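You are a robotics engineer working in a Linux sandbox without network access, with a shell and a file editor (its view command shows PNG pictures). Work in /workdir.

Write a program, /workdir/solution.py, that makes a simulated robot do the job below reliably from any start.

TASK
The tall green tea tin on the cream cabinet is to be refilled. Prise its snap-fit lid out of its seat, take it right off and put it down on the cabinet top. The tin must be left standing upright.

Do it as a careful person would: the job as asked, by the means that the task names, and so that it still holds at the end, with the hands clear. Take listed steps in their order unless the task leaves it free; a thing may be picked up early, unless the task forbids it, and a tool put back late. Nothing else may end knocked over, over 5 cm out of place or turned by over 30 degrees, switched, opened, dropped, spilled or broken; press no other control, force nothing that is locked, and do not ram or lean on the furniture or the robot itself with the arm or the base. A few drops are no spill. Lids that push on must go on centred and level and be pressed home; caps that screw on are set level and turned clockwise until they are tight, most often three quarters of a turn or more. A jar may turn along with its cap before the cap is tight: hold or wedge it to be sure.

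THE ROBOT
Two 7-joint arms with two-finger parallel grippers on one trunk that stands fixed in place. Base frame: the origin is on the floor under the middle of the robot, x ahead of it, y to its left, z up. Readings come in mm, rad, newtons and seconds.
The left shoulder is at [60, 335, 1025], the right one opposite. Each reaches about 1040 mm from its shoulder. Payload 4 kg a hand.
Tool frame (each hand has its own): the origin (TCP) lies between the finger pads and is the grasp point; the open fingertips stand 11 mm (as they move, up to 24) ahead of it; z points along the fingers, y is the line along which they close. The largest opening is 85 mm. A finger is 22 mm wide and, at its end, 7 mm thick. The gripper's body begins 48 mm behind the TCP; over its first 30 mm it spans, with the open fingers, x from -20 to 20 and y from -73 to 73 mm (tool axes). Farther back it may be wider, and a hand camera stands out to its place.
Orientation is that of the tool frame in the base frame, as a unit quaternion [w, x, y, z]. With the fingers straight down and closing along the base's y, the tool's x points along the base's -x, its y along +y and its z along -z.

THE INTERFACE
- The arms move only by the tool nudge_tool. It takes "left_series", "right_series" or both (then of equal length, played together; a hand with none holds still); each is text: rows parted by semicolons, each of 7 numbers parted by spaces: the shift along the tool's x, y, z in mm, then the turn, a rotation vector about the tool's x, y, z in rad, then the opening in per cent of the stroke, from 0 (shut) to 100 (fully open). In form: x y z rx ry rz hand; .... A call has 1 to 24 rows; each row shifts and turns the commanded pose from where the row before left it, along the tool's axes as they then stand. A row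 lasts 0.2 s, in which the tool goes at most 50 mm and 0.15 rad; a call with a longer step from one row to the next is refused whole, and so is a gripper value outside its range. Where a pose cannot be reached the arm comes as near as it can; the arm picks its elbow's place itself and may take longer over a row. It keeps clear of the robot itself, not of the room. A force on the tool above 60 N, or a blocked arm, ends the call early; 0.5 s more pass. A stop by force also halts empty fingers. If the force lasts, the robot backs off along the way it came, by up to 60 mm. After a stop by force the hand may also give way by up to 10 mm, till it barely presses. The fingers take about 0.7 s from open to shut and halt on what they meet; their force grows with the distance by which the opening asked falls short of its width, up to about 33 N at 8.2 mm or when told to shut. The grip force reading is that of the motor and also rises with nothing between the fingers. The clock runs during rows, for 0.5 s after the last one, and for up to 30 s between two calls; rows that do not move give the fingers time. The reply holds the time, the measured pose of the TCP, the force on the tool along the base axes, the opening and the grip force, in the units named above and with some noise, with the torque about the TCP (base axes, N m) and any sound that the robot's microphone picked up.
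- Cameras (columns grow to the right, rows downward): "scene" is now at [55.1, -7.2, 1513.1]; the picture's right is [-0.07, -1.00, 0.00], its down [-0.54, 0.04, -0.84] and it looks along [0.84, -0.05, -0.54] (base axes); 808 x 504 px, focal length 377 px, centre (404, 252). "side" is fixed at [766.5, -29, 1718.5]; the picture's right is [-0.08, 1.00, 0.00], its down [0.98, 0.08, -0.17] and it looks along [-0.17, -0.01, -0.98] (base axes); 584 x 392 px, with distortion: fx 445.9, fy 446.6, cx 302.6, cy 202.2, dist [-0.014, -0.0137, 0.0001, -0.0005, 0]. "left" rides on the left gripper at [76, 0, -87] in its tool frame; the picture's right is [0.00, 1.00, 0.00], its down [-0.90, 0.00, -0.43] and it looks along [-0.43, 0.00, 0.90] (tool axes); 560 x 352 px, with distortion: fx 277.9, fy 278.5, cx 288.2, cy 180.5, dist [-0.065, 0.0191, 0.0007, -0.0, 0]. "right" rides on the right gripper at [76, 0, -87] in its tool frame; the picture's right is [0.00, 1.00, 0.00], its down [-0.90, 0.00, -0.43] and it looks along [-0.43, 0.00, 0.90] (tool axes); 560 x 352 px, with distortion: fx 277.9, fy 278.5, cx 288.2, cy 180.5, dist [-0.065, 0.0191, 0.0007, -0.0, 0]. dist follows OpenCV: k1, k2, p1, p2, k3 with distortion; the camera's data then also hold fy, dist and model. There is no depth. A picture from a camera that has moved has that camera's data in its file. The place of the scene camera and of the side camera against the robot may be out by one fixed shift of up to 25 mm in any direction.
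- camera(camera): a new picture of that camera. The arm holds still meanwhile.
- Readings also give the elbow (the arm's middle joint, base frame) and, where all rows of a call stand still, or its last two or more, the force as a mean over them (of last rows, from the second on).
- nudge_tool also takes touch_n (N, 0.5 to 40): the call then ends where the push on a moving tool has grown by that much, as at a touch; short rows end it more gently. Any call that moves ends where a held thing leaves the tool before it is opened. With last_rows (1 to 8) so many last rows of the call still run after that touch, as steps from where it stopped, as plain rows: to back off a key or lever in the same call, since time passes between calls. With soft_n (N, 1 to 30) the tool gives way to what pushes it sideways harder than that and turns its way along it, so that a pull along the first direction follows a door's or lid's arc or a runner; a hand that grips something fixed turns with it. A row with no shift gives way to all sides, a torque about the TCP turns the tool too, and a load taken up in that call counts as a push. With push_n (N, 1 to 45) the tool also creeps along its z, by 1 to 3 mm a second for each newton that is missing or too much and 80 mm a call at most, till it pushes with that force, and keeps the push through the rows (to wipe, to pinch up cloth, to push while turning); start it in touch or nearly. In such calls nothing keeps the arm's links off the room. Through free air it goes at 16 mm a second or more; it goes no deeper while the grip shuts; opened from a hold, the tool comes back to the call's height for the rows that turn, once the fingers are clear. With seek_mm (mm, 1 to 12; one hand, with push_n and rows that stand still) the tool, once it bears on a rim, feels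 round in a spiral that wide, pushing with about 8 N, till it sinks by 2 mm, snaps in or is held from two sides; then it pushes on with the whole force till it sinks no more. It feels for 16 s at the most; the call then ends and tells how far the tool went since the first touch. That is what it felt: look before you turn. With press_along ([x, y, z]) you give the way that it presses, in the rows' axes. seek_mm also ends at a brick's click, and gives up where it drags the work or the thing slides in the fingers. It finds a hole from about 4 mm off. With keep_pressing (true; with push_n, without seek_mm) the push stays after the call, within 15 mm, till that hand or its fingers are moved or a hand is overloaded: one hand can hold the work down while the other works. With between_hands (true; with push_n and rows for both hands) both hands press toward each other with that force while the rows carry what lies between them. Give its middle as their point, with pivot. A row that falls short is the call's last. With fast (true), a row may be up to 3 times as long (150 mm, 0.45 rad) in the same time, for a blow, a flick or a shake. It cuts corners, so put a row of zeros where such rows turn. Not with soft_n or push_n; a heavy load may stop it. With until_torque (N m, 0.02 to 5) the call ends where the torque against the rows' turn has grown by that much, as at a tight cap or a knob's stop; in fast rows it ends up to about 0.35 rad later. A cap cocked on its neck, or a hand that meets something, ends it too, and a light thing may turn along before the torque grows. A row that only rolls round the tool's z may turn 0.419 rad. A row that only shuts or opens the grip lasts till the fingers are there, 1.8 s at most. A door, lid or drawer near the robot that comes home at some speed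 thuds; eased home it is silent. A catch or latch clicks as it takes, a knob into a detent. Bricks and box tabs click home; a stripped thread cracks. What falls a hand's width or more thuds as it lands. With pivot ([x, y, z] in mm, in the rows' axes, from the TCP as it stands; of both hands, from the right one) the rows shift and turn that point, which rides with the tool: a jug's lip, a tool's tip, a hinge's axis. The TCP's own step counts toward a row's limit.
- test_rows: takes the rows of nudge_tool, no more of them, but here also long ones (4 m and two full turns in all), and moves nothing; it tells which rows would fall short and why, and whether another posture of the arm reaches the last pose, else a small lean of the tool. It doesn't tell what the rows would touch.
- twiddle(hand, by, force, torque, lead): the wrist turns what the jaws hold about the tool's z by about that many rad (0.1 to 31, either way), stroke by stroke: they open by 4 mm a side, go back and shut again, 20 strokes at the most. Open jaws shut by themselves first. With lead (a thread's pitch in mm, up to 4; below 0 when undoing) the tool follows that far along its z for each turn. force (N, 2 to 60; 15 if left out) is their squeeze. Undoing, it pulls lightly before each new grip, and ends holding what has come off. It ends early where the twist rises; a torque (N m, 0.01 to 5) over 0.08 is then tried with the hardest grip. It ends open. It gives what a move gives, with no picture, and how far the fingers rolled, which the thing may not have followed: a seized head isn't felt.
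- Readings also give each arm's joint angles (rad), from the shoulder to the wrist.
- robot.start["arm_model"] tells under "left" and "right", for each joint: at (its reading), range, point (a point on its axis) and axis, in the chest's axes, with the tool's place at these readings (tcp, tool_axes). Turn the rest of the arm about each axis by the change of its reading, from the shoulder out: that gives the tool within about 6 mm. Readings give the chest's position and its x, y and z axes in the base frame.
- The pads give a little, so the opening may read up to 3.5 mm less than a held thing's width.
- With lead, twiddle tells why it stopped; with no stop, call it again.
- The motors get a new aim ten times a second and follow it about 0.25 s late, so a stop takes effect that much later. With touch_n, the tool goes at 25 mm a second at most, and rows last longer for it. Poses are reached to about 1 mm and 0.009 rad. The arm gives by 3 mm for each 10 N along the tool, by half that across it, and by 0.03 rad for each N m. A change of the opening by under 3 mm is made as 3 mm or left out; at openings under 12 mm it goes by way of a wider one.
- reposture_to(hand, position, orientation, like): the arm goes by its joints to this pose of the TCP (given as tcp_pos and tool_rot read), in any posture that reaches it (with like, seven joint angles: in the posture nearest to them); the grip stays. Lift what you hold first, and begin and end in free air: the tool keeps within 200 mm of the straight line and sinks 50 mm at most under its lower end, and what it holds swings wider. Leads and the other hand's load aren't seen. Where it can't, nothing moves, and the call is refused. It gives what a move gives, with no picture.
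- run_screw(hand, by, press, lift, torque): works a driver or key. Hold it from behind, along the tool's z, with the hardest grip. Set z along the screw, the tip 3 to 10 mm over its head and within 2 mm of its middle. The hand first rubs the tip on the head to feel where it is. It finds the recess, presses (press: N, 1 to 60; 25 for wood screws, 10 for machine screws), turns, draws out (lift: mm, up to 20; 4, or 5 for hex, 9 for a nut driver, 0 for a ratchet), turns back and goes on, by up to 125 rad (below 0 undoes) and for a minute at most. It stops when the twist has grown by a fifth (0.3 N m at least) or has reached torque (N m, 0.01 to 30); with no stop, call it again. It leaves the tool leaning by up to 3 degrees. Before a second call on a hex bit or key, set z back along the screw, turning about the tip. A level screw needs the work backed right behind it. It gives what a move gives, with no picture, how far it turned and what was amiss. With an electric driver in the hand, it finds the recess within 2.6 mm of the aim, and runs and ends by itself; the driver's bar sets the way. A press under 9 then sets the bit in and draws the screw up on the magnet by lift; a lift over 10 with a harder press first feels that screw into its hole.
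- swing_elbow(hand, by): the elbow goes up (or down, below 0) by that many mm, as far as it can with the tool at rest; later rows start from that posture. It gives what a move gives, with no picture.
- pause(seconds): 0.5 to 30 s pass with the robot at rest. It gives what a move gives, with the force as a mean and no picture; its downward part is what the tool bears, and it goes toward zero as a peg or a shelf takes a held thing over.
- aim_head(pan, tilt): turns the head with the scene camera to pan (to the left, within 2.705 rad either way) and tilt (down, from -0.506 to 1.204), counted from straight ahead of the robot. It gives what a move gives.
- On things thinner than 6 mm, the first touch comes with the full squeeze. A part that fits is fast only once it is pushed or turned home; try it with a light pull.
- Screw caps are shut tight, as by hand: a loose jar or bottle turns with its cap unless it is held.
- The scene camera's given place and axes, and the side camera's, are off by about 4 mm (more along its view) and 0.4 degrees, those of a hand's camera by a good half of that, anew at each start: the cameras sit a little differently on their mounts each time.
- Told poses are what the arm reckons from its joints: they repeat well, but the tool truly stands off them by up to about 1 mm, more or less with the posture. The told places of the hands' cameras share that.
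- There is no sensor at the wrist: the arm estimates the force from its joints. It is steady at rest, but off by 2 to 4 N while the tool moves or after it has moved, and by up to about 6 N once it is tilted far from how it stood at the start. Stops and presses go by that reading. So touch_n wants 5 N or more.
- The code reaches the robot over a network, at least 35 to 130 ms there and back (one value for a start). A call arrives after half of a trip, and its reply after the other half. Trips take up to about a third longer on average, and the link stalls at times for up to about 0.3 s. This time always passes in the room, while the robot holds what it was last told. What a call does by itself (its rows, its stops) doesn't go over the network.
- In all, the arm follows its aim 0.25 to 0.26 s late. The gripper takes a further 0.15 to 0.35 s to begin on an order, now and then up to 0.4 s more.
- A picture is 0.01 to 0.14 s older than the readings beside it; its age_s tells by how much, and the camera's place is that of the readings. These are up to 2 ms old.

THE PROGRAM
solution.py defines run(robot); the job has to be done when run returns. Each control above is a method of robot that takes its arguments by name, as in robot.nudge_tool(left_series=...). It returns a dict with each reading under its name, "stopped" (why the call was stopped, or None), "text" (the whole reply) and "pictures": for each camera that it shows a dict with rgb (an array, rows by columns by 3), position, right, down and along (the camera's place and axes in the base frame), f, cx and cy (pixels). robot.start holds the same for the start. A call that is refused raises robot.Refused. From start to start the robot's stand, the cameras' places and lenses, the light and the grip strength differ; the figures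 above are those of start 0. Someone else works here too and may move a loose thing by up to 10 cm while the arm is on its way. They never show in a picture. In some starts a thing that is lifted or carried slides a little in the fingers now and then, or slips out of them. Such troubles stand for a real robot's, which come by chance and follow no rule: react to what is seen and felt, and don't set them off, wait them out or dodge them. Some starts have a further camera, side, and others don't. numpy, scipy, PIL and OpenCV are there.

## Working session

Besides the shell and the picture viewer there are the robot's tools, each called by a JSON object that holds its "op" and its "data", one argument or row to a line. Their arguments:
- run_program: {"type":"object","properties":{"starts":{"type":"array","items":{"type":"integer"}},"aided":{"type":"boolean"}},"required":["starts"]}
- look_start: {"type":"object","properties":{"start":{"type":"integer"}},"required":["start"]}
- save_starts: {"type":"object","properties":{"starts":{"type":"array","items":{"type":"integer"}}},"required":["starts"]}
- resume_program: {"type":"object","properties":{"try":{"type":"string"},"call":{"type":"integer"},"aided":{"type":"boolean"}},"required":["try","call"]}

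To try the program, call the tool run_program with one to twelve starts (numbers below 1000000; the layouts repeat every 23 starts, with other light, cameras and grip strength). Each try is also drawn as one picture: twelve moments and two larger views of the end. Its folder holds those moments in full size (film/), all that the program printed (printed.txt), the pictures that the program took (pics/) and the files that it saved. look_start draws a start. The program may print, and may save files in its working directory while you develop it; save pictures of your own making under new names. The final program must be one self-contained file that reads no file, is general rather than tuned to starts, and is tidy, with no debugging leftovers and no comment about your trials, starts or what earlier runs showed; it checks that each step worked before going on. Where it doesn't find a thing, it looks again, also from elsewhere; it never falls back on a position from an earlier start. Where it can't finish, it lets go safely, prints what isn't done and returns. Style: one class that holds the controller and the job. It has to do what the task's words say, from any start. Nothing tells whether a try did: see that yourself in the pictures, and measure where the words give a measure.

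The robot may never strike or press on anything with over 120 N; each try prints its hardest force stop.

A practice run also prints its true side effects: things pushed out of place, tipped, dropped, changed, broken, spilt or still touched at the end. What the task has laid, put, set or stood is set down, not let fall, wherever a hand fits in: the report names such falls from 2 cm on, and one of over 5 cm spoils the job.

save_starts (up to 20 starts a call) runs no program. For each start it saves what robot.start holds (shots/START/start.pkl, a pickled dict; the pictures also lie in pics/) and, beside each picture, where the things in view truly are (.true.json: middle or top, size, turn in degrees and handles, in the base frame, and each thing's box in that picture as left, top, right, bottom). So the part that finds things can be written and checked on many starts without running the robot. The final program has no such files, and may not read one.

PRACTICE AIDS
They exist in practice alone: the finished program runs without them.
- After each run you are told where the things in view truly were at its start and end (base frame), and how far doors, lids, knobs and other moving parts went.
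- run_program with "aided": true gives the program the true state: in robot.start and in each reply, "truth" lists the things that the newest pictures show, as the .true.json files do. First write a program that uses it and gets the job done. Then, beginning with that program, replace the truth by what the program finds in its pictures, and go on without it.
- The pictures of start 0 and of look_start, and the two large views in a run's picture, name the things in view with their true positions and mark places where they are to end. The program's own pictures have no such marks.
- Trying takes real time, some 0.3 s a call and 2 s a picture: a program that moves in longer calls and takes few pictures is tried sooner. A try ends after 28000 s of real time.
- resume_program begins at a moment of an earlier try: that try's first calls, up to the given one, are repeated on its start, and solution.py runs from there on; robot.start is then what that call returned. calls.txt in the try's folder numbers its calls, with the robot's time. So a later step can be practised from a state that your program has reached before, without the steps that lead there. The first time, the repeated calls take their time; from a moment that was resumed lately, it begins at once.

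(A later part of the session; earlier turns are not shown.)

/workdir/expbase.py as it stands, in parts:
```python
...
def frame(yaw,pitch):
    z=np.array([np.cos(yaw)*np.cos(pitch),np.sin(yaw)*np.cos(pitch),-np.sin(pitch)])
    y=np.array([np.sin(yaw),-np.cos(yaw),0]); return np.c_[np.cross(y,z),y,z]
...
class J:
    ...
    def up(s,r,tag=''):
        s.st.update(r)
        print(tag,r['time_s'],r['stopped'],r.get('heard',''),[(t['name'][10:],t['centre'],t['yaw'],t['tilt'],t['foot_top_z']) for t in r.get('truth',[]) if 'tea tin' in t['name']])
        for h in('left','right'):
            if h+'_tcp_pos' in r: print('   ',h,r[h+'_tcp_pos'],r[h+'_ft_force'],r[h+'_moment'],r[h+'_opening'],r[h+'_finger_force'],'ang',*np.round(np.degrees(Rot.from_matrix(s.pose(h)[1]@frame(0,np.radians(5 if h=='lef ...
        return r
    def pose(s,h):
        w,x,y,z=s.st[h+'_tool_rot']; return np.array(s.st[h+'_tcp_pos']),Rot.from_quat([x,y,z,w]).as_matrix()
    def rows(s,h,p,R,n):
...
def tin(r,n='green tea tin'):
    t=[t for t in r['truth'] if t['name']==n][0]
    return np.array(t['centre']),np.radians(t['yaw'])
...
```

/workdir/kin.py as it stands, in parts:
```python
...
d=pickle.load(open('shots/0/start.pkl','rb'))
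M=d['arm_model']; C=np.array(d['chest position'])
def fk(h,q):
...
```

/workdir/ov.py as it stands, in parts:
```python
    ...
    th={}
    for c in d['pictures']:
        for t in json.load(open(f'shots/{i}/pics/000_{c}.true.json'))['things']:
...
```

View /workdir/pics/m.png

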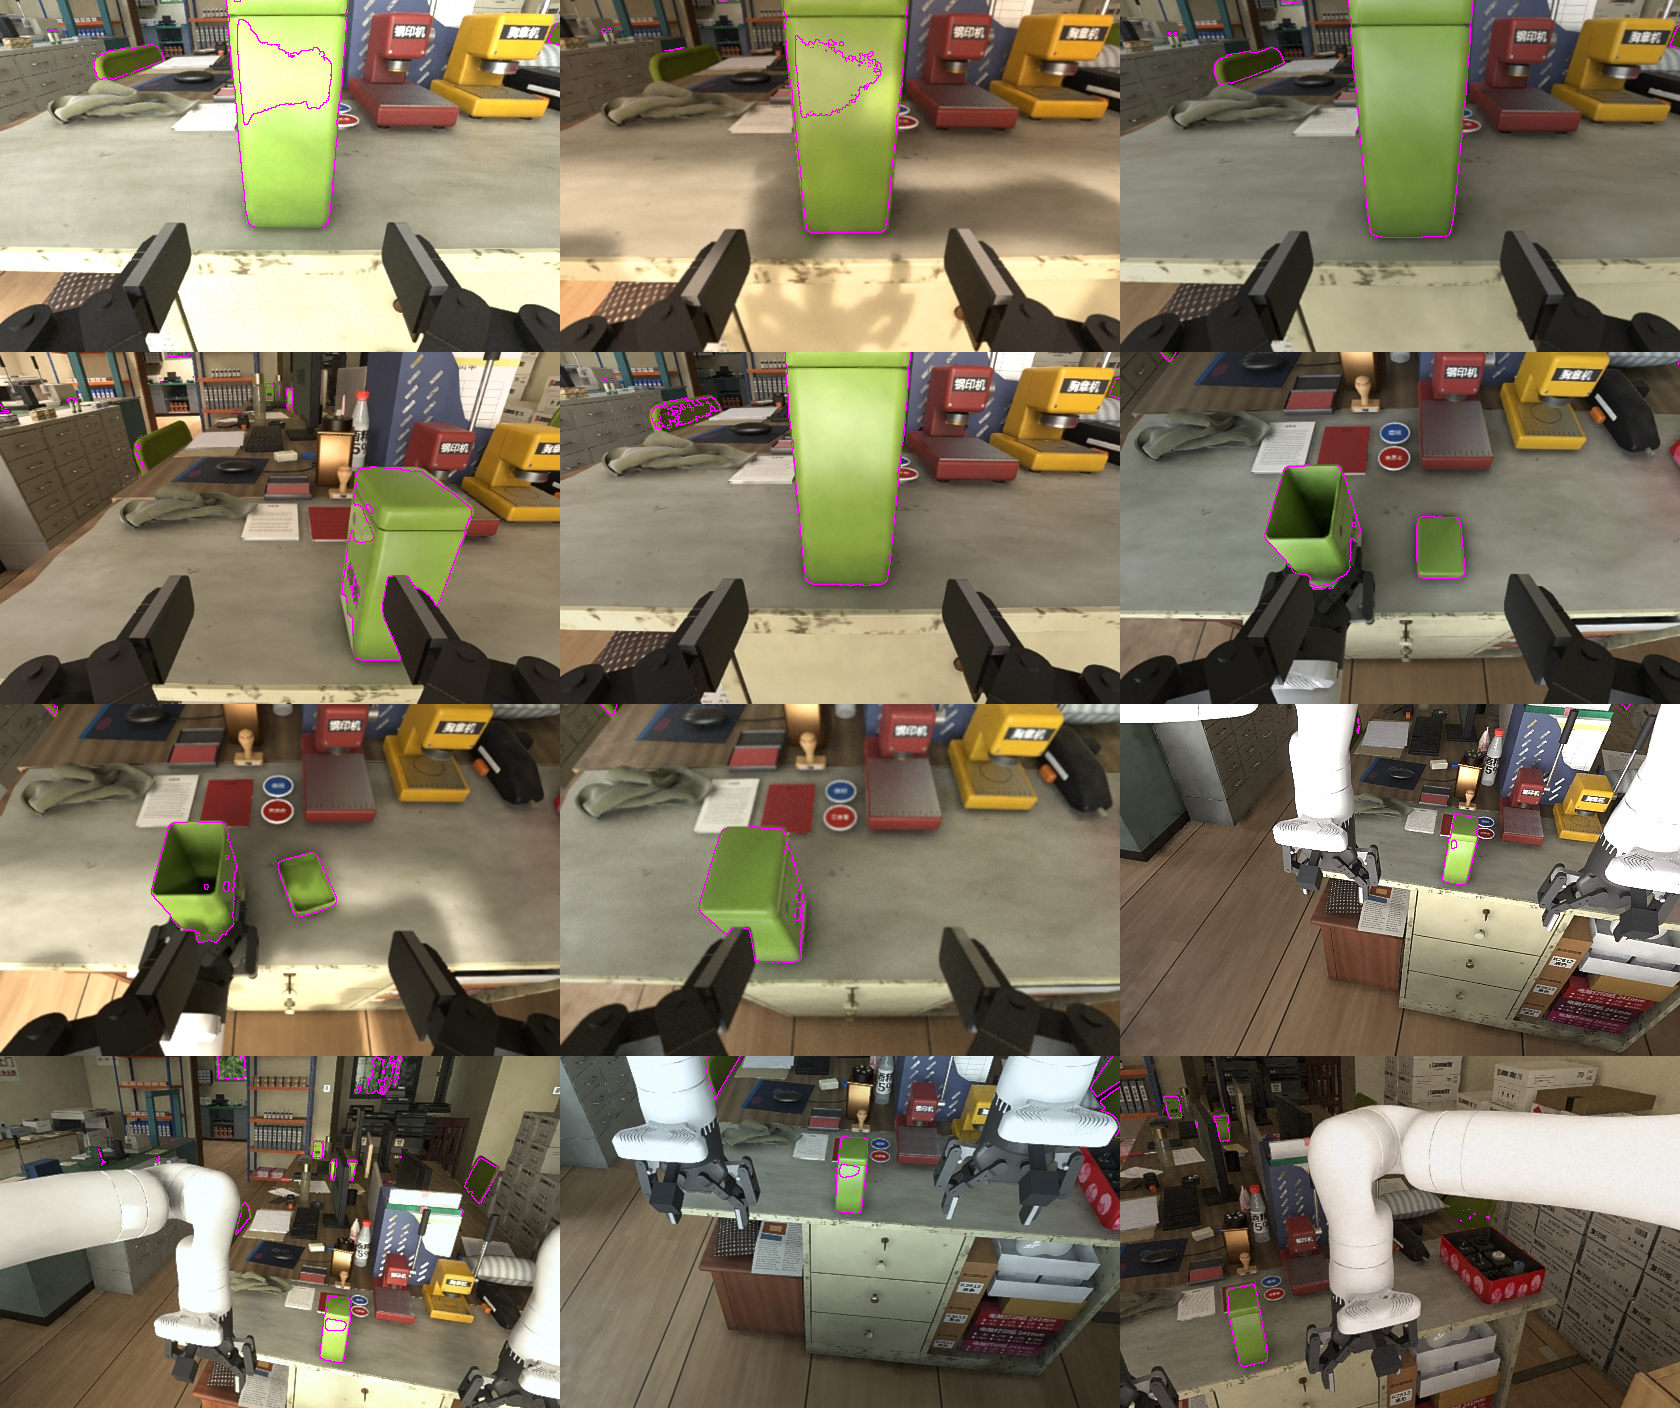

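```bash
cd /workdir; cat > main.py <<'E'
"""Open the green tea tin and put its lid down on the cabinet top.

One hand holds the tin low down; the other takes the lid by its sides and levers one long edge up
till it pops. Tin and lid are found by fitting a rounded box to the green outlines in the pictures.

Lengths are in mm and angles in rad, in the base frame. A box's pose is [x, y, z of its underside,
yaw of its long side]; a hand's pose is (position, rotation matrix).
"""
from itertools import product

import cv2
import numpy as np
from scipy.optimize import least_squares
from scipy.spatial.transform import Rotation

UP = np.array([0.0, 0.0, 1.0])
SIDES = {"right": -1, "left": 1}

# The tin's shape.
LENGTH, WIDTH, EDGE_RADIUS = 100.0, 70.0, 6.0
BODY_HEIGHT, LID_HEIGHT = 155.0, 18.0
TIN_HEIGHT = BODY_HEIGHT + LID_HEIGHT

# The robot. Openings are in per cent; a tip's lead is how far it stands ahead of the TCP.
OPEN, FEELING, SHUT = 100, 55, 0
TIP_LEAD_FEELING, TIP_LEAD_GRIPPING, FINGER_WIDTH = 22.0, 16.6, 22.0
SHOULDER = np.array([60.0, 335.0, 1025.0])
WRIST_TO_TCP, WRIST_REACH = 310.0, 722.0
CAMERA_UP_POSTURE = [-0.2, 0.75, -1.1, 1.75, 1.8, 1.0, -1.7]

# The job. A lid grip is (pitch of the hand, distance of the TCP short of the lid's middle).
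HOLD_PITCH, HOLD_HEIGHT, HOLD_DEPTH = 0.12, 55.0, 22.0
LID_GRIPS = ((0.61, 10.0), (0.52, 18.0), (0.44, 26.0))
LIFT = 30.0
TOUCH_FORCE = 6.0
GOOD_MATCH = 0.5
ATTEMPTS = 6


class TinOpener:
    """The controller and the job."""

    def __init__(self, robot):
        self.robot = robot
        self.readings = dict(robot.start)
        self.aim = {hand: self.pose(hand) for hand in SIDES}
        self.opening = {hand: OPEN for hand in SIDES}
        self.opener, self.holder = SIDES
        self.grip = LID_GRIPS[0]
        self.tin = None
        self.spot = None
        self.holder_is_low = False
        self.lid_was_set_down = False

    # ---------------------------------------------------------------- geometry

    @staticmethod
    def heading(yaw):
        return np.array([np.cos(yaw), np.sin(yaw), 0.0])

    @classmethod
    def tool_axes(cls, yaw, pitch):
        """Fingers along yaw and pitched down, closing level, with the camera on top."""
        z = cls.heading(yaw) * np.cos(pitch) - UP * np.sin(pitch)
        y = cls.heading(yaw - np.pi / 2)
        return np.column_stack([np.cross(y, z), y, z])

    @staticmethod
    def from_box(box, points):
        return Rotation.from_rotvec(UP * box[3]).apply(points) + box[:3]

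    @staticmethod
    def to_box(box, points):
        return Rotation.from_rotvec(-UP * box[3]).apply(points - box[:3])

    @staticmethod
    def shifted(pose, up=0.0, back=0.0):
        position, axes = pose
        return position + up * UP - back * axes[:, 2], axes

    @staticmethod
    def tip_depth(pitch, lead):
        """How far the fingertips' lowest corner lies under the TCP."""
        return lead * np.sin(pitch) + FINGER_WIDTH / 2 * np.cos(pitch)

    @staticmethod
    def stretch(hand, pose):
        """Distance from shoulder to wrist at this pose."""
        wrist = pose[0] - WRIST_TO_TCP * pose[1][:, 2]
        return np.linalg.norm(wrist - SHOULDER * [1, SIDES[hand], 1])

    def lookout_pose(self, hand):
        """Above, before and beside the tin, with the cabinet top in view."""
        offset = [-230, 170 * SIDES[hand], TIN_HEIGHT + 110]
        return self.tin[:3] + offset, self.tool_axes(-0.25 * SIDES[hand], 0.61)

    def hold_pose(self):
        position = self.from_box(self.tin, [HOLD_DEPTH - LENGTH / 2, 0, HOLD_HEIGHT])
        return position, self.tool_axes(self.tin[3], HOLD_PITCH)

    def lid_pose(self, lid, grip):
        """As low on the lid as the pads can be without reaching under it."""
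        pitch, short = grip
        height = self.tip_depth(pitch, TIP_LEAD_GRIPPING) + 0.8
        return self.from_box(lid, [-short, 0, height]), self.tool_axes(lid[3], pitch)

    def seat(self):
        """The lid's pose when it is on the tin."""
        return self.tin + [0, 0, BODY_HEIGHT, 0]

    # ---------------------------------------------------------------- motion

    def pose(self, hand):
        axes = Rotation.from_quat(np.roll(self.readings[hand + "_tool_rot"], -1)).as_matrix()
        return np.array(self.readings[hand + "_tcp_pos"], float), axes

    def move(self, goals, step=30.0, **options):
        """Move hands in straight lines to their goal poses; False if the move was stopped."""
        paths = {}
        for hand, (position, axes) in goals.items():
            start, start_axes = self.aim[hand]
            paths[hand] = start_axes.T @ (position - start), Rotation.from_matrix(start_axes.T @ axes).as_rotvec()
        count = 1 + int(max(max(np.linalg.norm(shift) / step, np.linalg.norm(turn) / 0.1)
                            for shift, turn in paths.values()))
        for batch in np.array_split(np.arange(count), -(-count // 24)):
            series = {}
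            for hand, (shift, turn) in paths.items():
                shifts = Rotation.from_rotvec(np.outer(-batch / count, turn)).apply(shift / count)
                rows = ([*row, *turn / count, self.opening[hand]] for row in shifts)
                series[hand + "_series"] = "; ".join(" ".join(f"{v:.5f}" for v in row) for row in rows)
            self.readings = self.robot.nudge_tool(**series, **options)
            if self.readings["stopped"]:
                self.aim = {hand: self.pose(hand) for hand in SIDES}
                return False
        self.aim.update(goals)
        return True

    def go(self, hand, goal, step=30.0, tolerance=4.0):
        """Move through free air and make sure that the hand got there."""
        for _ in range(3):
            self.move({hand: goal}, step)
            position, axes = self.pose(hand)
            error = max(np.linalg.norm(position - goal[0]), 80 * Rotation.from_matrix(axes.T @ goal[1]).magnitude())
            if error < tolerance:
                return
            if any(word in (self.readings["stopped"] or "") for word in ("force", "blocked")):
                raise RuntimeError(f"the {hand} hand met something on its way")
            self.aim[hand] = position, axes
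        if error > tolerance + 2:
            raise RuntimeError(f"the {hand} hand cannot reach its place")

    def set_jaws(self, hand, opening):
        """Open or shut the jaws and return the width that they come to."""
        self.opening[hand] = opening
        if not self.move({hand: self.aim[hand]}):
            self.move({hand: self.aim[hand]})
        return self.readings[hand + "_opening"]

    def touch_down(self, hand, lowest):
        """Lower the hand till it has met something twice at one height; return that height of the TCP."""
        position, axes = self.aim[hand]
        goal = np.array([position[0], position[1], lowest]), axes
        previous = np.inf
        for _ in range(ATTEMPTS):
            if self.move({hand: goal}, 2.0, touch_n=TOUCH_FORCE):
                break
            height = self.pose(hand)[0][2]
            if abs(height - previous) < 1.5:
                return min(height, previous)
            previous = height
        return None

    def withdraw(self, hand):
        """Open the hand and take it clear of the tin to its lookout."""
        self.set_jaws(hand, OPEN)
        lookout = self.lookout_pose(hand)
        if hand == self.holder and self.holder_is_low:
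            self.go(hand, self.shifted(self.aim[hand], back=90), 15.0)
            self.holder_is_low = False
        else:
            self.go(hand, self.shifted(self.aim[hand], up=max(0.0, lookout[0][2] - 50 - self.aim[hand][0][2])))
        self.go(hand, lookout)

    # ---------------------------------------------------------------- vision

    def look(self, camera):
        """Take a picture, undo its distortion and colour cast, and mark what is green."""
        picture = self.robot.camera(camera=camera)["pictures"][camera]
        lens = np.array([[picture["f"], 0, picture["cx"]],
                         [0, picture.get("fy", picture["f"]), picture["cy"]], [0, 0, 1]], float)
        rgb = np.asarray(picture["rgb"], np.float32)
        if picture.get("dist") is not None:
            rgb = cv2.undistort(rgb, lens, np.asarray(picture["dist"], float))
        rgb = cv2.GaussianBlur(rgb, (0, 0), 0.7)
        brightest = rgb.max(axis=2)
        greys = rgb[(rgb.min(axis=2) > 0.7 * brightest) & (brightest > 50) & (brightest < 245)]
        if len(greys) > 1000:
            rgb /= np.median(greys / greys[:, 1:2], axis=0)
        r, g, b = np.moveaxis(rgb, 2, 0)
        green = ((g - b > 0.25 * g + 3) & (g - r > 0.05 * g + 1) & (r > 0.8 * b)).astype(np.uint8)
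        outlines = cv2.findContours(green, cv2.RETR_EXTERNAL, cv2.CHAIN_APPROX_NONE)[0]
        green[:] = 0
        cv2.drawContours(green, [line for line in outlines if cv2.contourArea(line) > 80], -1, 1, cv2.FILLED)
        axes = np.array([picture["right"], picture["down"], picture["along"]], float)
        return {"rgb": rgb, "green": green > 0, "dark": (brightest < 40) & (green == 0),
                "position": np.array(picture["position"], float), "matrix": lens @ axes, "f": picture["f"]}

    @staticmethod
    def project(view, points):
        image = (points - view["position"]) @ view["matrix"].T
        return image[..., :2] / np.maximum(image[..., 2:], 10.0)

    @staticmethod
    def mm_per_pixel(view, box, height):
        return max(view["matrix"][2] @ (box[:3] + UP * height / 2 - view["position"]), 50.0) / view["f"]

    @staticmethod
    def distance_to(mask):
        return cv2.distanceTransform((~mask).astype(np.uint8), cv2.DIST_L2, 3)

    @staticmethod
    def rim_of(mask):
        return mask & (cv2.erode(mask.astype(np.uint8), cv2.getStructuringElement(cv2.MORPH_CROSS, (3, 3))) == 0)

    @staticmethod
    def rounded_box(height):
        """Points on the rounded corners of a box with the tin's plan."""
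        signs = np.array(list(product((-1, 1), repeat=3)))
        fan = np.array(list(product((0, 1), repeat=3))[1:], float)
        fan /= np.linalg.norm(fan, axis=1, keepdims=True)
        corner = np.array([LENGTH, WIDTH, height]) / 2 + EDGE_RADIUS * (fan - 1)
        return (signs[:, None] * corner).reshape(-1, 3) + UP * height / 2

    def outline(self, view, points):
        pixels = self.project(view, points)
        return pixels[cv2.convexHull(pixels.astype(np.float32), returnPoints=False)[:, 0]]

    def silhouette(self, view, box, height):
        outline = self.outline(view, self.from_box(box, self.rounded_box(height)))
        mask = np.zeros(view["green"].shape, np.uint8)
        return cv2.fillConvexPoly(mask, np.round(outline * 8).astype(np.int32), 1, shift=3) > 0

    def telling_pixels(self, view, height):
        """The part of a picture that tells about a box: not its border, and for the lid not the tin's body."""
        mask = np.zeros_like(view["green"])
        mask[3:-3, 3:-3] = True
        if height == LID_HEIGHT:
            gap = self.distance_to(self.silhouette(view, self.tin, BODY_HEIGHT))
            mask &= gap * self.mm_per_pixel(view, self.tin, BODY_HEIGHT) > 3
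        return mask

    def fit_box(self, views, guess, height, free_level=False):
        """Fit a box to the green outlines near the guess; return its pose and how well it matches."""
        box, shape = np.array(guess, float), self.rounded_box(height)
        free = [0, 1, 2, 3] if free_level else [0, 1, 3]
        rims = [np.argwhere(self.rim_of(view["green"]) & self.telling_pixels(view, height)
                            & (self.distance_to(view["dark"]) > 2.5))[:, ::-1] for view in views]
        scales = [self.mm_per_pixel(view, box, height) for view in views]

        def gaps(values, point_sets):
            box[free] = values
            corners, result = self.from_box(box, shape), []
            for view, points, scale in zip(views, point_sets, scales):
                outline = self.outline(view, corners)
                normals = (np.roll(outline, -1, axis=0) - outline)[:, ::-1] * [1, -1]
                normals /= np.linalg.norm(normals, axis=1, keepdims=True) + 1e-9
                result.append(scale * (points @ normals.T - (outline * normals).sum(axis=1)).max(axis=1))
            return result

        for band in (40.0, 15.0, 6.0):
            near = [rim[np.abs(gap) < band] for rim, gap in zip(rims, gaps(box[free], rims))]
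            if sum(map(len, near)) < 20:
                return box, 0.0
            box[free] = least_squares(lambda values: np.concatenate(gaps(values, near)), box[free], loss="cauchy",
                                      f_scale=band / 5, x_scale=np.array([1, 1, 1, 0.02])[free], max_nfev=25).x
        box[3] = (box[3] + np.pi / 2) % np.pi - np.pi / 2
        return box, self.match(views, box, height)

    def match(self, views, box, height):
        """From 0 to 1: how much of the box is green, times how much of its outline lies on a green edge."""
        area = filled = rim = on_edge = 0
        for view in views:
            shape = self.silhouette(view, box, height)
            telling = self.telling_pixels(view, height) & ~view["dark"]
            gaps = self.distance_to(self.rim_of(view["green"]))[self.rim_of(shape) & telling]
            area += np.sum(shape & telling)
            filled += np.sum(shape & telling & view["green"])
            rim += len(gaps)
            on_edge += np.sum(gaps < max(2.0, 4.0 / self.mm_per_pixel(view, box, height)))
        return filled / max(area, 300) * on_edge / max(rim, 60)

    def find_box(self, views, height, level=None):
        """Search the green patches for a box within reach, standing on the given level if that is known."""
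        fits = []
        for view in views:
            patches = (view["green"] & self.telling_pixels(view, height)).astype(np.uint8)
            _, _, stats, centres = cv2.connectedComponentsWithStats(patches)
            for area, centre in zip(stats[1:, cv2.CC_STAT_AREA], centres[1:]):
                ray = np.linalg.solve(view["matrix"], [*centre, 1])
                if area < 200 or ray[2] > -0.1:
                    continue
                if level is None:
                    face = WIDTH * (LENGTH * -ray[2] + height * np.hypot(*ray[:2]))
                    depth = view["f"] * np.sqrt(face / area)
                else:
                    depth = (level + height / 2 - view["position"][2]) / ray[2]
                foot = view["position"] + depth * ray - UP * height / 2
                if np.hypot(*foot[:2]) < 1300:
                    fits += [self.fit_box(views, [*foot, yaw], height, level is None) for yaw in (0.0, 1.0, -1.0)]
        return self.best_fit([fit for fit in fits if 400 < np.hypot(*fit[0][:2]) < 1200])

    @staticmethod
    def best_fit(fits):
        box, match = max(fits, key=lambda fit: fit[1], default=(None, 0.0))
        return box if match > GOOD_MATCH else None

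    def sight_tin(self, cameras, height=TIN_HEIGHT, free_level=False):
        """Bring the tin's pose up to date from new pictures; False if they don't show it standing."""
        views = [self.look(camera) for camera in cameras]
        box, match = self.fit_box(views, self.tin, height, free_level)
        if match < 0.8:
            box = self.find_box(views, height, None if free_level else self.tin[2])
        if box is not None:
            self.tin = box
        return box is not None

    def lid_on_tin(self, views):
        """The lid's pose if it lies on the tin, be it askew."""
        guesses = product((0.0, -20.0, 20.0), (0.0, -0.4, 0.4))
        return self.best_fit([self.fit_box(views, self.seat() + [0, y, 0, yaw], LID_HEIGHT) for y, yaw in guesses])

    def choose_spot(self, hand):
        """Pick a bare part of the cabinet top for the lid, on this hand's side of the tin."""
        view, cell = self.look(hand), 5.0
        along, across = np.meshgrid(np.arange(-250, 251, cell), np.arange(-400, 401, cell), indexing="ij")
        grid = self.from_box(self.tin, np.column_stack([along.ravel(), across.ravel(), 0 * along.ravel()]))
        pixels = self.project(view, grid).reshape(*along.shape, 2).astype(np.float32)
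        top = np.log(cv2.remap(cv2.GaussianBlur(view["rgb"], (0, 0), 1.5), pixels, None, cv2.INTER_LINEAR) + 5)
        beside_tin = (np.abs(along) < 50) & (np.abs(across) > 70) & (np.abs(across) < 250)
        top -= np.median(top[beside_tin], axis=0)
        shade = top.mean(axis=2)
        oddness = np.ptp(top, axis=2) / 0.3 + np.abs(shade) / 2.0 + np.hypot(*np.gradient(shade)) / 0.25
        clutter = np.clip(oddness, 0, 1) ** 2
        under_hand, around = cv2.blur(clutter, (25, 27)), cv2.blur(clutter, (35, 45))
        aside = across * SIDES[hand]
        cost = under_hand + 0.5 * around + 0.0004 * (aside - 170) + 0.0002 * np.abs(along)
        cost[(aside < 170) | (aside > 280) | (np.abs(along) > 120) | (under_hand > 0.4)] = np.inf
        for index in np.argsort(cost, axis=None)[:np.isfinite(cost).sum()]:
            spot = np.append(grid[index], self.tin[3])
            if self.stretch(hand, self.lid_pose(spot, self.grip)) < WRIST_REACH - 10:
                self.spot = spot
                return
        raise RuntimeError("no bare place for the lid is in view")

    # ---------------------------------------------------------------- the job

    def find_tin(self):
        """Find the tin with the head, then measure it with both hand cameras."""
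        for gaze in (None, (0.0, 0.65), (0.6, 0.65), (-0.6, 0.65)):
            if gaze is not None:
                self.readings = self.robot.aim_head(pan=gaze[0], tilt=gaze[1])
                self.move({hand: (position + [0, 50 * SIDES[hand], 0], axes)
                           for hand, (position, axes) in self.aim.items()})
            self.tin = self.find_box([self.look("scene")], TIN_HEIGHT)
            if self.tin is not None:
                break
        else:
            raise RuntimeError("the tin is not in view")
        for hand in SIDES:
            position, axes = self.lookout_pose(hand)
            self.readings = self.robot.reposture_to(
                hand=hand, position=position.tolist(), like=CAMERA_UP_POSTURE,
                orientation=np.roll(Rotation.from_matrix(axes).as_quat(), 1).tolist())
            self.aim[hand] = self.pose(hand)
        self.survey_tin()

    def survey_tin(self):
        """Measure the tin from the lookouts; if it is not seen there, ask the head where to look."""
        for attempt in range(3):
            if self.sight_tin(SIDES, free_level=True):
                return
            self.sight_tin(["scene"], free_level=True)
            self.move({hand: self.shifted(self.lookout_pose(hand), up=30 * (attempt + 1)) for hand in SIDES})
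        raise RuntimeError("the tin is no longer in view")

    def share_out_hands(self):
        """The opening hand, the holding hand and the lid grip that suit the tin's place."""
        def cost(plan):
            (opener, holder), grip = plan
            stretch = max(self.stretch(opener, self.shifted(self.lid_pose(self.seat(), grip), up=LIFT)),
                          self.stretch(holder, self.hold_pose()) - 10)
            return max(stretch, 680) + 15 * LID_GRIPS.index(grip) + 10 * (opener != self.opener)

        hands, grip = min(product((("right", "left"), ("left", "right")), LID_GRIPS), key=cost)
        return *hands, grip

    def approach_tin(self):
        """Bring the holding hand round the tin in stages, looking after each; False if the tin got away."""
        self.go(self.opener, self.shifted(self.lid_pose(self.seat(), self.grip), up=15, back=130))
        self.go(self.holder, self.shifted(self.hold_pose(), up=20, back=140))
        self.holder_is_low = True
        for back, leeway, cameras in ((55, 25, SIDES), (0, 8, SIDES), (None, 8, [self.opener])):
            before = self.tin
            if not self.sight_tin(cameras, free_level=back == 55):
                return False
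            if np.linalg.norm((self.tin - before) * [1, 1, 1, 50]) > leeway:
                return False
            if back is not None:
                self.go(self.holder, self.shifted(self.hold_pose(), back=back), 12.0)
        return True

    def hold_tin(self):
        for _ in range(ATTEMPTS):
            self.opener, self.holder, self.grip = self.share_out_hands()
            if self.approach_tin() and abs(self.set_jaws(self.holder, SHUT) - WIDTH) < 5:
                self.sight_tin([self.opener])
                # The jaws have centred the tin, so they tell its middle plane better than a camera.
                self.tin[:3] = self.from_box(self.tin, self.to_box(self.tin, self.pose(self.holder)[0]) * [0, 1, 0])
                return
            print("The tin is not where it was; looking again.")
            self.withdraw(self.opener)
            self.withdraw(self.holder)
            self.survey_tin()
        raise RuntimeError("the tin could not be held")

    def feel_level(self):
        """Touch the lid's top with the fingertips to learn the heights exactly."""
        self.opening[self.opener] = FEELING
        above = self.shifted(self.lid_pose(self.seat(), self.grip), up=LID_HEIGHT + 16)
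        self.go(self.opener, above)
        touch = self.touch_down(self.opener, above[0][2] - 35)
        if touch is None:
            raise RuntimeError("the lid was not felt where it was seen")
        level = touch - self.tip_depth(self.grip[0], TIP_LEAD_FEELING) - TIN_HEIGHT
        self.tin[2] = self.spot[2] = level
        self.go(self.opener, above)
        self.set_jaws(self.opener, OPEN)

    def grip_lid(self, hand, pose):
        """Come down round the lid and shut the jaws; True if they have it by its width."""
        self.go(hand, self.shifted(pose, up=LIFT))
        if not self.move({hand: self.shifted(pose, up=3)}, 5.0, touch_n=TOUCH_FORCE + 2):
            return False
        if self.pose(hand)[0][2] > pose[0][2] + 6:
            return False
        self.aim[hand] = self.pose(hand)[0], self.aim[hand][1]
        self.move({hand: pose}, 2.0)
        return abs(self.set_jaws(hand, SHUT) - WIDTH) < 6

    def prise(self, way):
        """Press the tin down and lever one long edge of the lid up; lift it and return True once it is free."""
        start = dict(self.aim)

        def spread():
            return self.pose(self.opener)[0][2] - self.pose(self.holder)[0][2]

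        def levered(hand, up, roll):
            turn = Rotation.from_rotvec(self.heading(self.tin[3]) * roll * way).as_matrix()
            return start[hand][0] + up * UP, turn @ start[hand][1]

        seated, free = spread(), False
        for stage in range(8):
            moved = self.move({self.opener: levered(self.opener, 3 + stage, 0.018 * stage),
                               self.holder: levered(self.holder, -8 - stage, -0.012 * stage)}, 10.0)
            free = "pop" in str(self.readings.get("heard")) or spread() > seated + 4.5
            if free or not moved:
                break
        self.move({self.opener: self.shifted(start[self.opener], up=LIFT if free else 0),
                   self.holder: self.shifted(start[self.holder], up=-3)}, 8.0)
        if free and spread() < seated + LIFT / 2:
            self.move(start, 8.0)
            return False
        return free

    def carry(self, hand, goal):
        """Carry the lid to a pose; False if it has left the fingers."""
        for _ in range(3):
            if self.readings[hand + "_opening"] < 8:
                return False
            moved = self.move({hand: goal}, 25.0)
            if not moved or self.readings[hand + "_opening"] < WIDTH - 4:
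                self.readings = self.robot.pause(seconds=1.0)
            if np.linalg.norm(self.pose(hand)[0] - goal[0]) < 8:
                return self.readings[hand + "_opening"] >= 8
        raise RuntimeError("the lid cannot be carried to its place")

    def put_lid_down(self, hand, grip):
        """Carry the lifted lid over to its spot and lower it till the top bears it."""
        down = self.lid_pose(self.spot, grip)
        over = self.shifted(down, up=self.aim[hand][0][2] - down[0][2])
        if self.carry(hand, over) and self.carry(hand, self.shifted(down, up=25)):
            if self.touch_down(hand, down[0][2] - 18) is None:
                raise RuntimeError("the cabinet top was not felt under the lid")
            self.lid_was_set_down = True
        else:
            print("The lid slipped out of the fingers.")

    def inspect_lid(self, hand, lid, grip):
        """Measure a loose lid from close by and return the pose for gripping it."""
        near = self.shifted(self.lid_pose(lid, grip), up=40, back=70)
        self.go(hand, self.shifted(near, up=max(0.0, self.tin[2] + TIN_HEIGHT + 60 - near[0][2])))
        self.go(hand, near)
        seen, match = self.fit_box([self.look(hand)], lid, LID_HEIGHT)
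        return seen if match > GOOD_MATCH else lid

    def take_lid_off(self):
        """Prise the lid off and put it down, starting over for as long as it is on the tin."""
        lid = self.seat()
        for attempt in range(ATTEMPTS):
            if self.grip_lid(self.opener, self.lid_pose(lid, self.grip)) and self.prise((-1) ** attempt):
                self.put_lid_down(self.opener, self.grip)
            self.withdraw(self.opener)
            lid = self.lid_on_tin([self.look(self.opener)])
            if lid is None:
                return
            print("The lid is on the tin; taking it again.")
            lid = self.inspect_lid(self.opener, lid, self.grip)
        raise RuntimeError("the lid does not come off")

    def find_loose_lid(self):
        """The pose of the lid lying flat on the cabinet top, with the open tin seen standing upright."""
        for up, back in ((0, 0), (70, 30), (130, -110)):
            self.move({hand: self.shifted(self.lookout_pose(hand), up, back) for hand in SIDES})
            if self.sight_tin(SIDES, BODY_HEIGHT):
                lid = self.find_box([self.look(hand) for hand in SIDES], LID_HEIGHT, self.tin[2])
                if lid is not None:
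                    return lid
        raise RuntimeError("the pictures do not show the tin upright with the lid flat on the cabinet top")

    def plan_pick(self, lid, hands):
        """A hand, a grip and a pose that take the lid off the cabinet top while keeping clear of the tin."""
        plan_view = [[along, side * half, 0] for side in (-1, 0, 1)
                     for along, half in ((15, 52), (-10, 62), *product(range(-25, -400, -25), [75]))]
        for skew, grip, hand in product((0.0, 0.15, -0.15), LID_GRIPS, hands):
            yaw = lid[3] + skew
            pose = self.lid_pose(lid, grip)[0], self.tool_axes(yaw, grip[0])
            points = self.to_box(self.tin, self.from_box(np.append(pose[0], yaw), plan_view))
            clearance = (np.abs(points[:, :2]) - [LENGTH / 2, WIDTH / 2]).max(axis=1).min()
            if clearance > 8 and self.stretch(hand, pose) < WRIST_REACH:
                return hand, grip, pose
        return None

    def tidy_lid(self):
        """Check where the lid lies; if it fell there, take it up and set it down properly."""
        lid = self.find_loose_lid()
        for _ in range(ATTEMPTS):
            if self.lid_was_set_down:
                break
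            plan = self.plan_pick(lid, [self.opener])
            if plan is not None:
                plan = self.plan_pick(self.inspect_lid(plan[0], lid, plan[1]), [self.opener])
            if plan is None:
                print("No hand fits round the lid, so it stays where it fell.")
                self.withdraw(self.opener)
                break
            hand, grip, pose = plan
            if self.grip_lid(hand, pose) and self.carry(hand, self.shifted(pose, up=25)):
                self.put_lid_down(hand, grip)
            self.withdraw(hand)
            lid = self.find_loose_lid()
        return lid

    def let_go(self):
        """Lower the lid if it is in the hand, then open both hands and take them clear."""
        for hand in (self.opener, self.holder):
            try:
                if hand == self.opener and self.opening[hand] == SHUT and self.readings[hand + "_opening"] >= 8:
                    self.touch_down(hand, self.tin[2])
                self.withdraw(hand)
            except (RuntimeError, self.robot.Refused) as problem:
                print(f"The {hand} hand could not be taken clear: {problem}.")

    def run(self):
        steps = [("find the tin", self.find_tin),
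                 ("hold the tin", self.hold_tin),
                 ("choose a place for the lid", lambda: self.choose_spot(self.opener)),
                 ("feel for the lid", self.feel_level),
                 ("prise the lid off and put it down", self.take_lid_off),
                 ("let go of the tin", lambda: self.withdraw(self.holder)),
                 ("make sure of lid and tin", self.tidy_lid)]
        for index, (_, step) in enumerate(steps):
            try:
                step()
            except (RuntimeError, self.robot.Refused) as problem:
                if index > 0:
                    self.let_go()
                print(f"Stopped: {problem}. Not done: {', '.join(name for name, _ in steps[index:])}.")
                return
        print("Done: the tin stands open and its lid lies on the cabinet top.")


def run(robot):
    TinOpener(robot).run()
E
cat > off.py <<'E'
import pickle,json,numpy as np,cv2,glob,time,sys
import main
np.set_printoptions(precision=2,suppress=True,linewidth=200)
class Fake:
    Refused=ValueError
    def __init__(s): s.start=pickle.load(open('shots/0/start.pkl','rb'))
    def camera(s,camera):
        p=json.load(open(camera.replace('.png','.json'))); p['rgb']=cv2.imread(camera)[...,::-1]
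        return {'pictures':{camera:p}}
T=main.TinOpener(Fake())
def truth(i):
    return np.array([t for t in json.load(open(f'shots/{i}/pics/000_scene.true.json'))['things'] if t['name']=='green tea tin'][0]['centre'][:2]+[755,0])
if __name__=='__main__':
    for d in sorted(glob.glob('shots/*'),key=lambda s:int(s[6:])):
        i=int(d[6:]); t=time.time(); v=T.look(f'shots/{i}/pics/000_scene.png')
        allf=[]; T.best_fit=lambda f:(allf.extend(f),main.TinOpener.best_fit(f))[1]
        b=T.find_box([v],173.)
        other=max([m for bb,m in allf if np.linalg.norm(bb-truth(i))>100],default=0)
        print(i,None if b is None else (b-truth(i),round(T.match([v],b,173.),2)),'other',round(other,2),round(time.time()-t,2),{json.load(open(f)).get('model') for f in glob.glob(d+'/pics/*[et].json') if 'true' not in f})
E
python3 off.py
```

```text
0 (array([ 1.13, -7.43, -8.16, -0.01]), np.float64(0.98)) other 0 0.24 {None, 'radial'}
1 (array([ 3.83,  7.75,  7.07, -0.02]), np.float64(0.96)) other 0 0.14 {None, 'radial'}
2 (array([21.16,  1.63, 15.88, -0.03]), np.float64(0.98)) other 0.73 0.22 {None, 'radial'}
3 (array([ 22.78, -12.06,  -6.03,  -0.04]), np.float64(0.99)) other 0.41 0.19 {None, 'radial'}
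4 (array([16.05,  6.48, -5.11, -0.  ]), np.float64(0.98)) other 0.32 0.23 {None, 'radial'}
5 (array([ 7.73,  4.28,  7.48, -0.03]), np.float64(0.98)) other 0.32 0.22 {None, 'radial'}
6 (array([17.82, -7.46,  4.82, -0.03]), np.float64(0.99)) other 0.59 0.2 {None, 'radial'}
7 (array([ 2.34, -6.52, -6.65,  0.01]), np.float64(0.98)) other 0.18 0.19 {None, 'radial'}
8 (array([-10.3 ,  -4.81,  -6.57,  -0.02]), np.float64(0.99)) other 0 0.2 {None, 'radial'}
9 (array([14.08,  8.81, -0.89,  0.01]), np.float64(0.97)) other 0.16 0.2 {None, 'radial'}
10 (array([  9.85,  -3.79, -14.24,  -0.01]), np.float64(0.99)) other 0.41 0.22 {None, 'radial'}
11 (array([11.07, 13.15, -7.38,  0.  ]), np.float64(0.98)) other 0.64 0.19 {None, 'radial'}
12 (array([ 12.17,  15.74, -10.03,   0.01]), np.float64(0.98)) other 0 0.12 {None, 'radial'}
13 (array([-0.29, 12.51,  9.64, -0.01]), np.float64(0.98)) other 0.59 0.32 {None, 'radial'}
14 (array([15.8 , -2.71, -9.2 , -0.03]), np.float64(0.98)) other 0 0.13 {None, 'radial'}
15 (array([  2.88, -15.65,   9.45,  -0.02]), np.float64(0.98)) other 0.27 0.19 {None, 'radial'}
16 (array([30.22,  1.73, -3.55, -0.01]), np.float64(0.98)) other 0.29 0.19 {None, 'radial'}
17 (array([23.47, 11.15,  3.71,  0.  ]), np.float64(0.98)) other 0.35 0.22 {None, 'radial'}
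18 (array([  3.09, -14.19,  11.02,  -0.04]), np.float64(0.97)) other 0.21 0.22 {None, 'radial'}
19 (array([ 12.68, -11.15,  -2.6 ,  -0.02]), np.float64(0.99)) other 0 0.12 {None, 'radial'}
20 (array([ 1.02, -8.95, -0.88, -0.06]), np.float64(0.98)) other 0 0.12 {None, 'radial'}
21 (array([ 19.36,  15.13, -10.73,   0.01]), np.float64(0.99)) other 0.19 0.18 {None, 'radial'}
22 (array([12.99, 18.99, -6.72,  0.01]), np.float64(0.99)) other 0.22 0.2 {None, 'radial'}
```

```bash
cd /workdir; cat > devtail.py <<'E'


# ===== development wrapper =====
import traceback
LOG=[]
def _f(a,n=1): return '['+','.join(f'{v:.{n}f}' for v in a)+']'
class Spy:
    def __init__(s,robot): s.r=robot; s.start=robot.start; s.Refused=robot.Refused; s.n=0; s.truth=''
    def __getattr__(s,name):
        def call(**k):
            s.n+=1
            r=getattr(s.r,name)(**k)
            s.truth=' '.join(f"{t['name'][-3:]}{_f(t['centre'],0)}y{t['yaw']:.0f}t{t['tilt']}" for t in r.get('truth',[]) if 'green tea tin' in t['name'] and t['centre'][0]<1500)
            if name=='camera': LOG.append(f"{s.n} cam {k['camera']}"); return r
            hs=[h for h in('left','right') if h+'_series' in k or k.get('hand')==h] or ['left','right']
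            LOG.append(f"{s.n} {name[:5]} {r['time_s']} "+' '.join(f"{h[0].upper()}{_f(r[h+'_tcp_pos'])} F{_f(r[h+'_ft_force'],0)} M{r[h+'_moment'][0]} o{r[h+'_opening']}/{r[h+'_finger_force']:.0f}"+(f" q{_f(r[h+'_joint angles'])}" if len(hs)==1 else '') for h in hs)+f" {s.truth} {r.get('heard','')} {(r['stopped'] or '')[11:75]}")
            return r
        return call
class Dev(TinOpener):
    def sight_tin(s,cameras,height=TIN_HEIGHT,**k):
        s.fits=[]
        ok=super().sight_tin(cameras,height,**k)
        LOG.append(f"   SIGHT {ok} {_f(s.tin[:3])} y{np.degrees(s.tin[3]):.1f} m{max(s.fits):.2f} n{len(s.fits)} | {s.robot.truth}"); return ok
    fits=[]
    def fit_box(s,v,g,h,*a,**k):
        b,m=super().fit_box(v,g,h,*a,**k); s.fits.append(m); return b,m
def _wrap(name):
    def f(s,*a,**k):
        s.fits=[]
        r=getattr(TinOpener,name)(s,*a,**k)
        t=f'{_f(r[:3])} y{np.degrees(r[3]):.1f}' if isinstance(r,np.ndarray) else str(r)[:60].replace('\n',' ')
        LOG.append(f"   {name.upper()} {t} m{max(s.fits,default=0):.2f} spot {None if s.spot is None else _f(s.spot)} | {s.robot.truth}"); return r
    setattr(Dev,name,f)
for _n in 'lid_on_tin inspect_lid find_loose_lid choose_spot feel_level prise share_out_hands plan_pick'.split():
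    if hasattr(TinOpener,_n): _wrap(_n)
def prelude(spy): pass
def run(robot):
    try:
        spy=Spy(robot); prelude(spy); Dev(spy).run()
    except Exception: LOG.append(traceback.format_exc()); print(LOG[-1][-600:])
    open('log.txt','w').write('\n'.join(LOG)+'\n')
E
cat main.py devtail.py > solution.py
```

```text
(no output)
```

{"op": "run_program", "data": {
  "starts": [8,3],
  "aided": true
}}

```text
start 8: the program ran to its end; ended at 78 s after 46 calls; force stops 0; side effects: none; picture: runs/009_start8/film.png
truly, at the start (base frame, mm): green tea tin middle [890.0, 0.0, 832.0], turned 0.0 degrees
truly, at the end (base frame, mm): green tea tin middle [892.0, 0.0, 832.0], turned 4.0 degrees; green tea tin lid middle [928.0, -271.0, 764.0], turned 5.0 degrees; cream cabinet top drawer key middle [821.0, -98.0, 684.0], turned to -0.0 degrees (shut 0.0, open 90.0)
truly, parts that move: cream cabinet top drawer key turns from 0 (shut) to 90 (open) degrees: -0 at the start, -0 to -0 on the way, -0 at the end; cream cabinet top drawer slides from 0 (shut) to 285 (open) mm: 0 at the start, 0 to 0 on the way, 0 at the end; seal embosser ram slides from -1 (shut) to 31 (open) mm: -1 at the start, -1 to -1 on the way, -1 at the end; seal embosser lever turns from 0 (shut) to 70 (open) degrees: 0 at the start, 0 to 0 on the way, 0 at the end; badge press ram slides from -1 (shut) to 31 (open) mm: -1 at the start, -1 to -1 on the way, -1 at the end; badge press lever turns from 0 (shut) to 70 (open) degrees: 0 at the start, 0 to 0 on the way, 0 at the end
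Done: the tin stands open and its lid lies on the cabinet top.

start 3: the program ran to its end; ended at 75 s after 45 calls; force stops 0; side effects: none; picture: runs/009_start3/film.png
truly, at the start (base frame, mm): green tea tin middle [840.0, 0.0, 832.0], turned 0.0 degrees
truly, at the end (base frame, mm): green tea tin middle [842.0, -2.0, 832.0], turned -4.0 degrees; green tea tin lid middle [881.0, -270.0, 764.0], turned -4.0 degrees; cream cabinet top drawer key middle [771.0, -98.0, 684.0], turned to -0.0 degrees (shut 0.0, open 90.0)
truly, parts that move: cream cabinet top drawer key turns from 0 (shut) to 90 (open) degrees: -0 at the start, -0 to -0 on the way, -0 at the end; cream cabinet top drawer slides from 0 (shut) to 285 (open) mm: 0 at the start, 0 to 0 on the way, 0 at the end; seal embosser ram slides from -1 (shut) to 31 (open) mm: -1 at the start, -1 to -1 on the way, -1 at the end; seal embosser lever turns from 0 (shut) to 70 (open) degrees: 0 at the start, 0 to 0 on the way, 0 at the end; badge press ram slides from -1 (shut) to 31 (open) mm: -1 at the start, -1 to -1 on the way, -1 at the end; badge press lever turns from 0 (shut) to 70 (open) degrees: 0 at the start, 0 to 0 on the way, 0 at the end
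Done: the tin stands open and its lid lies on the cabinet top.
```

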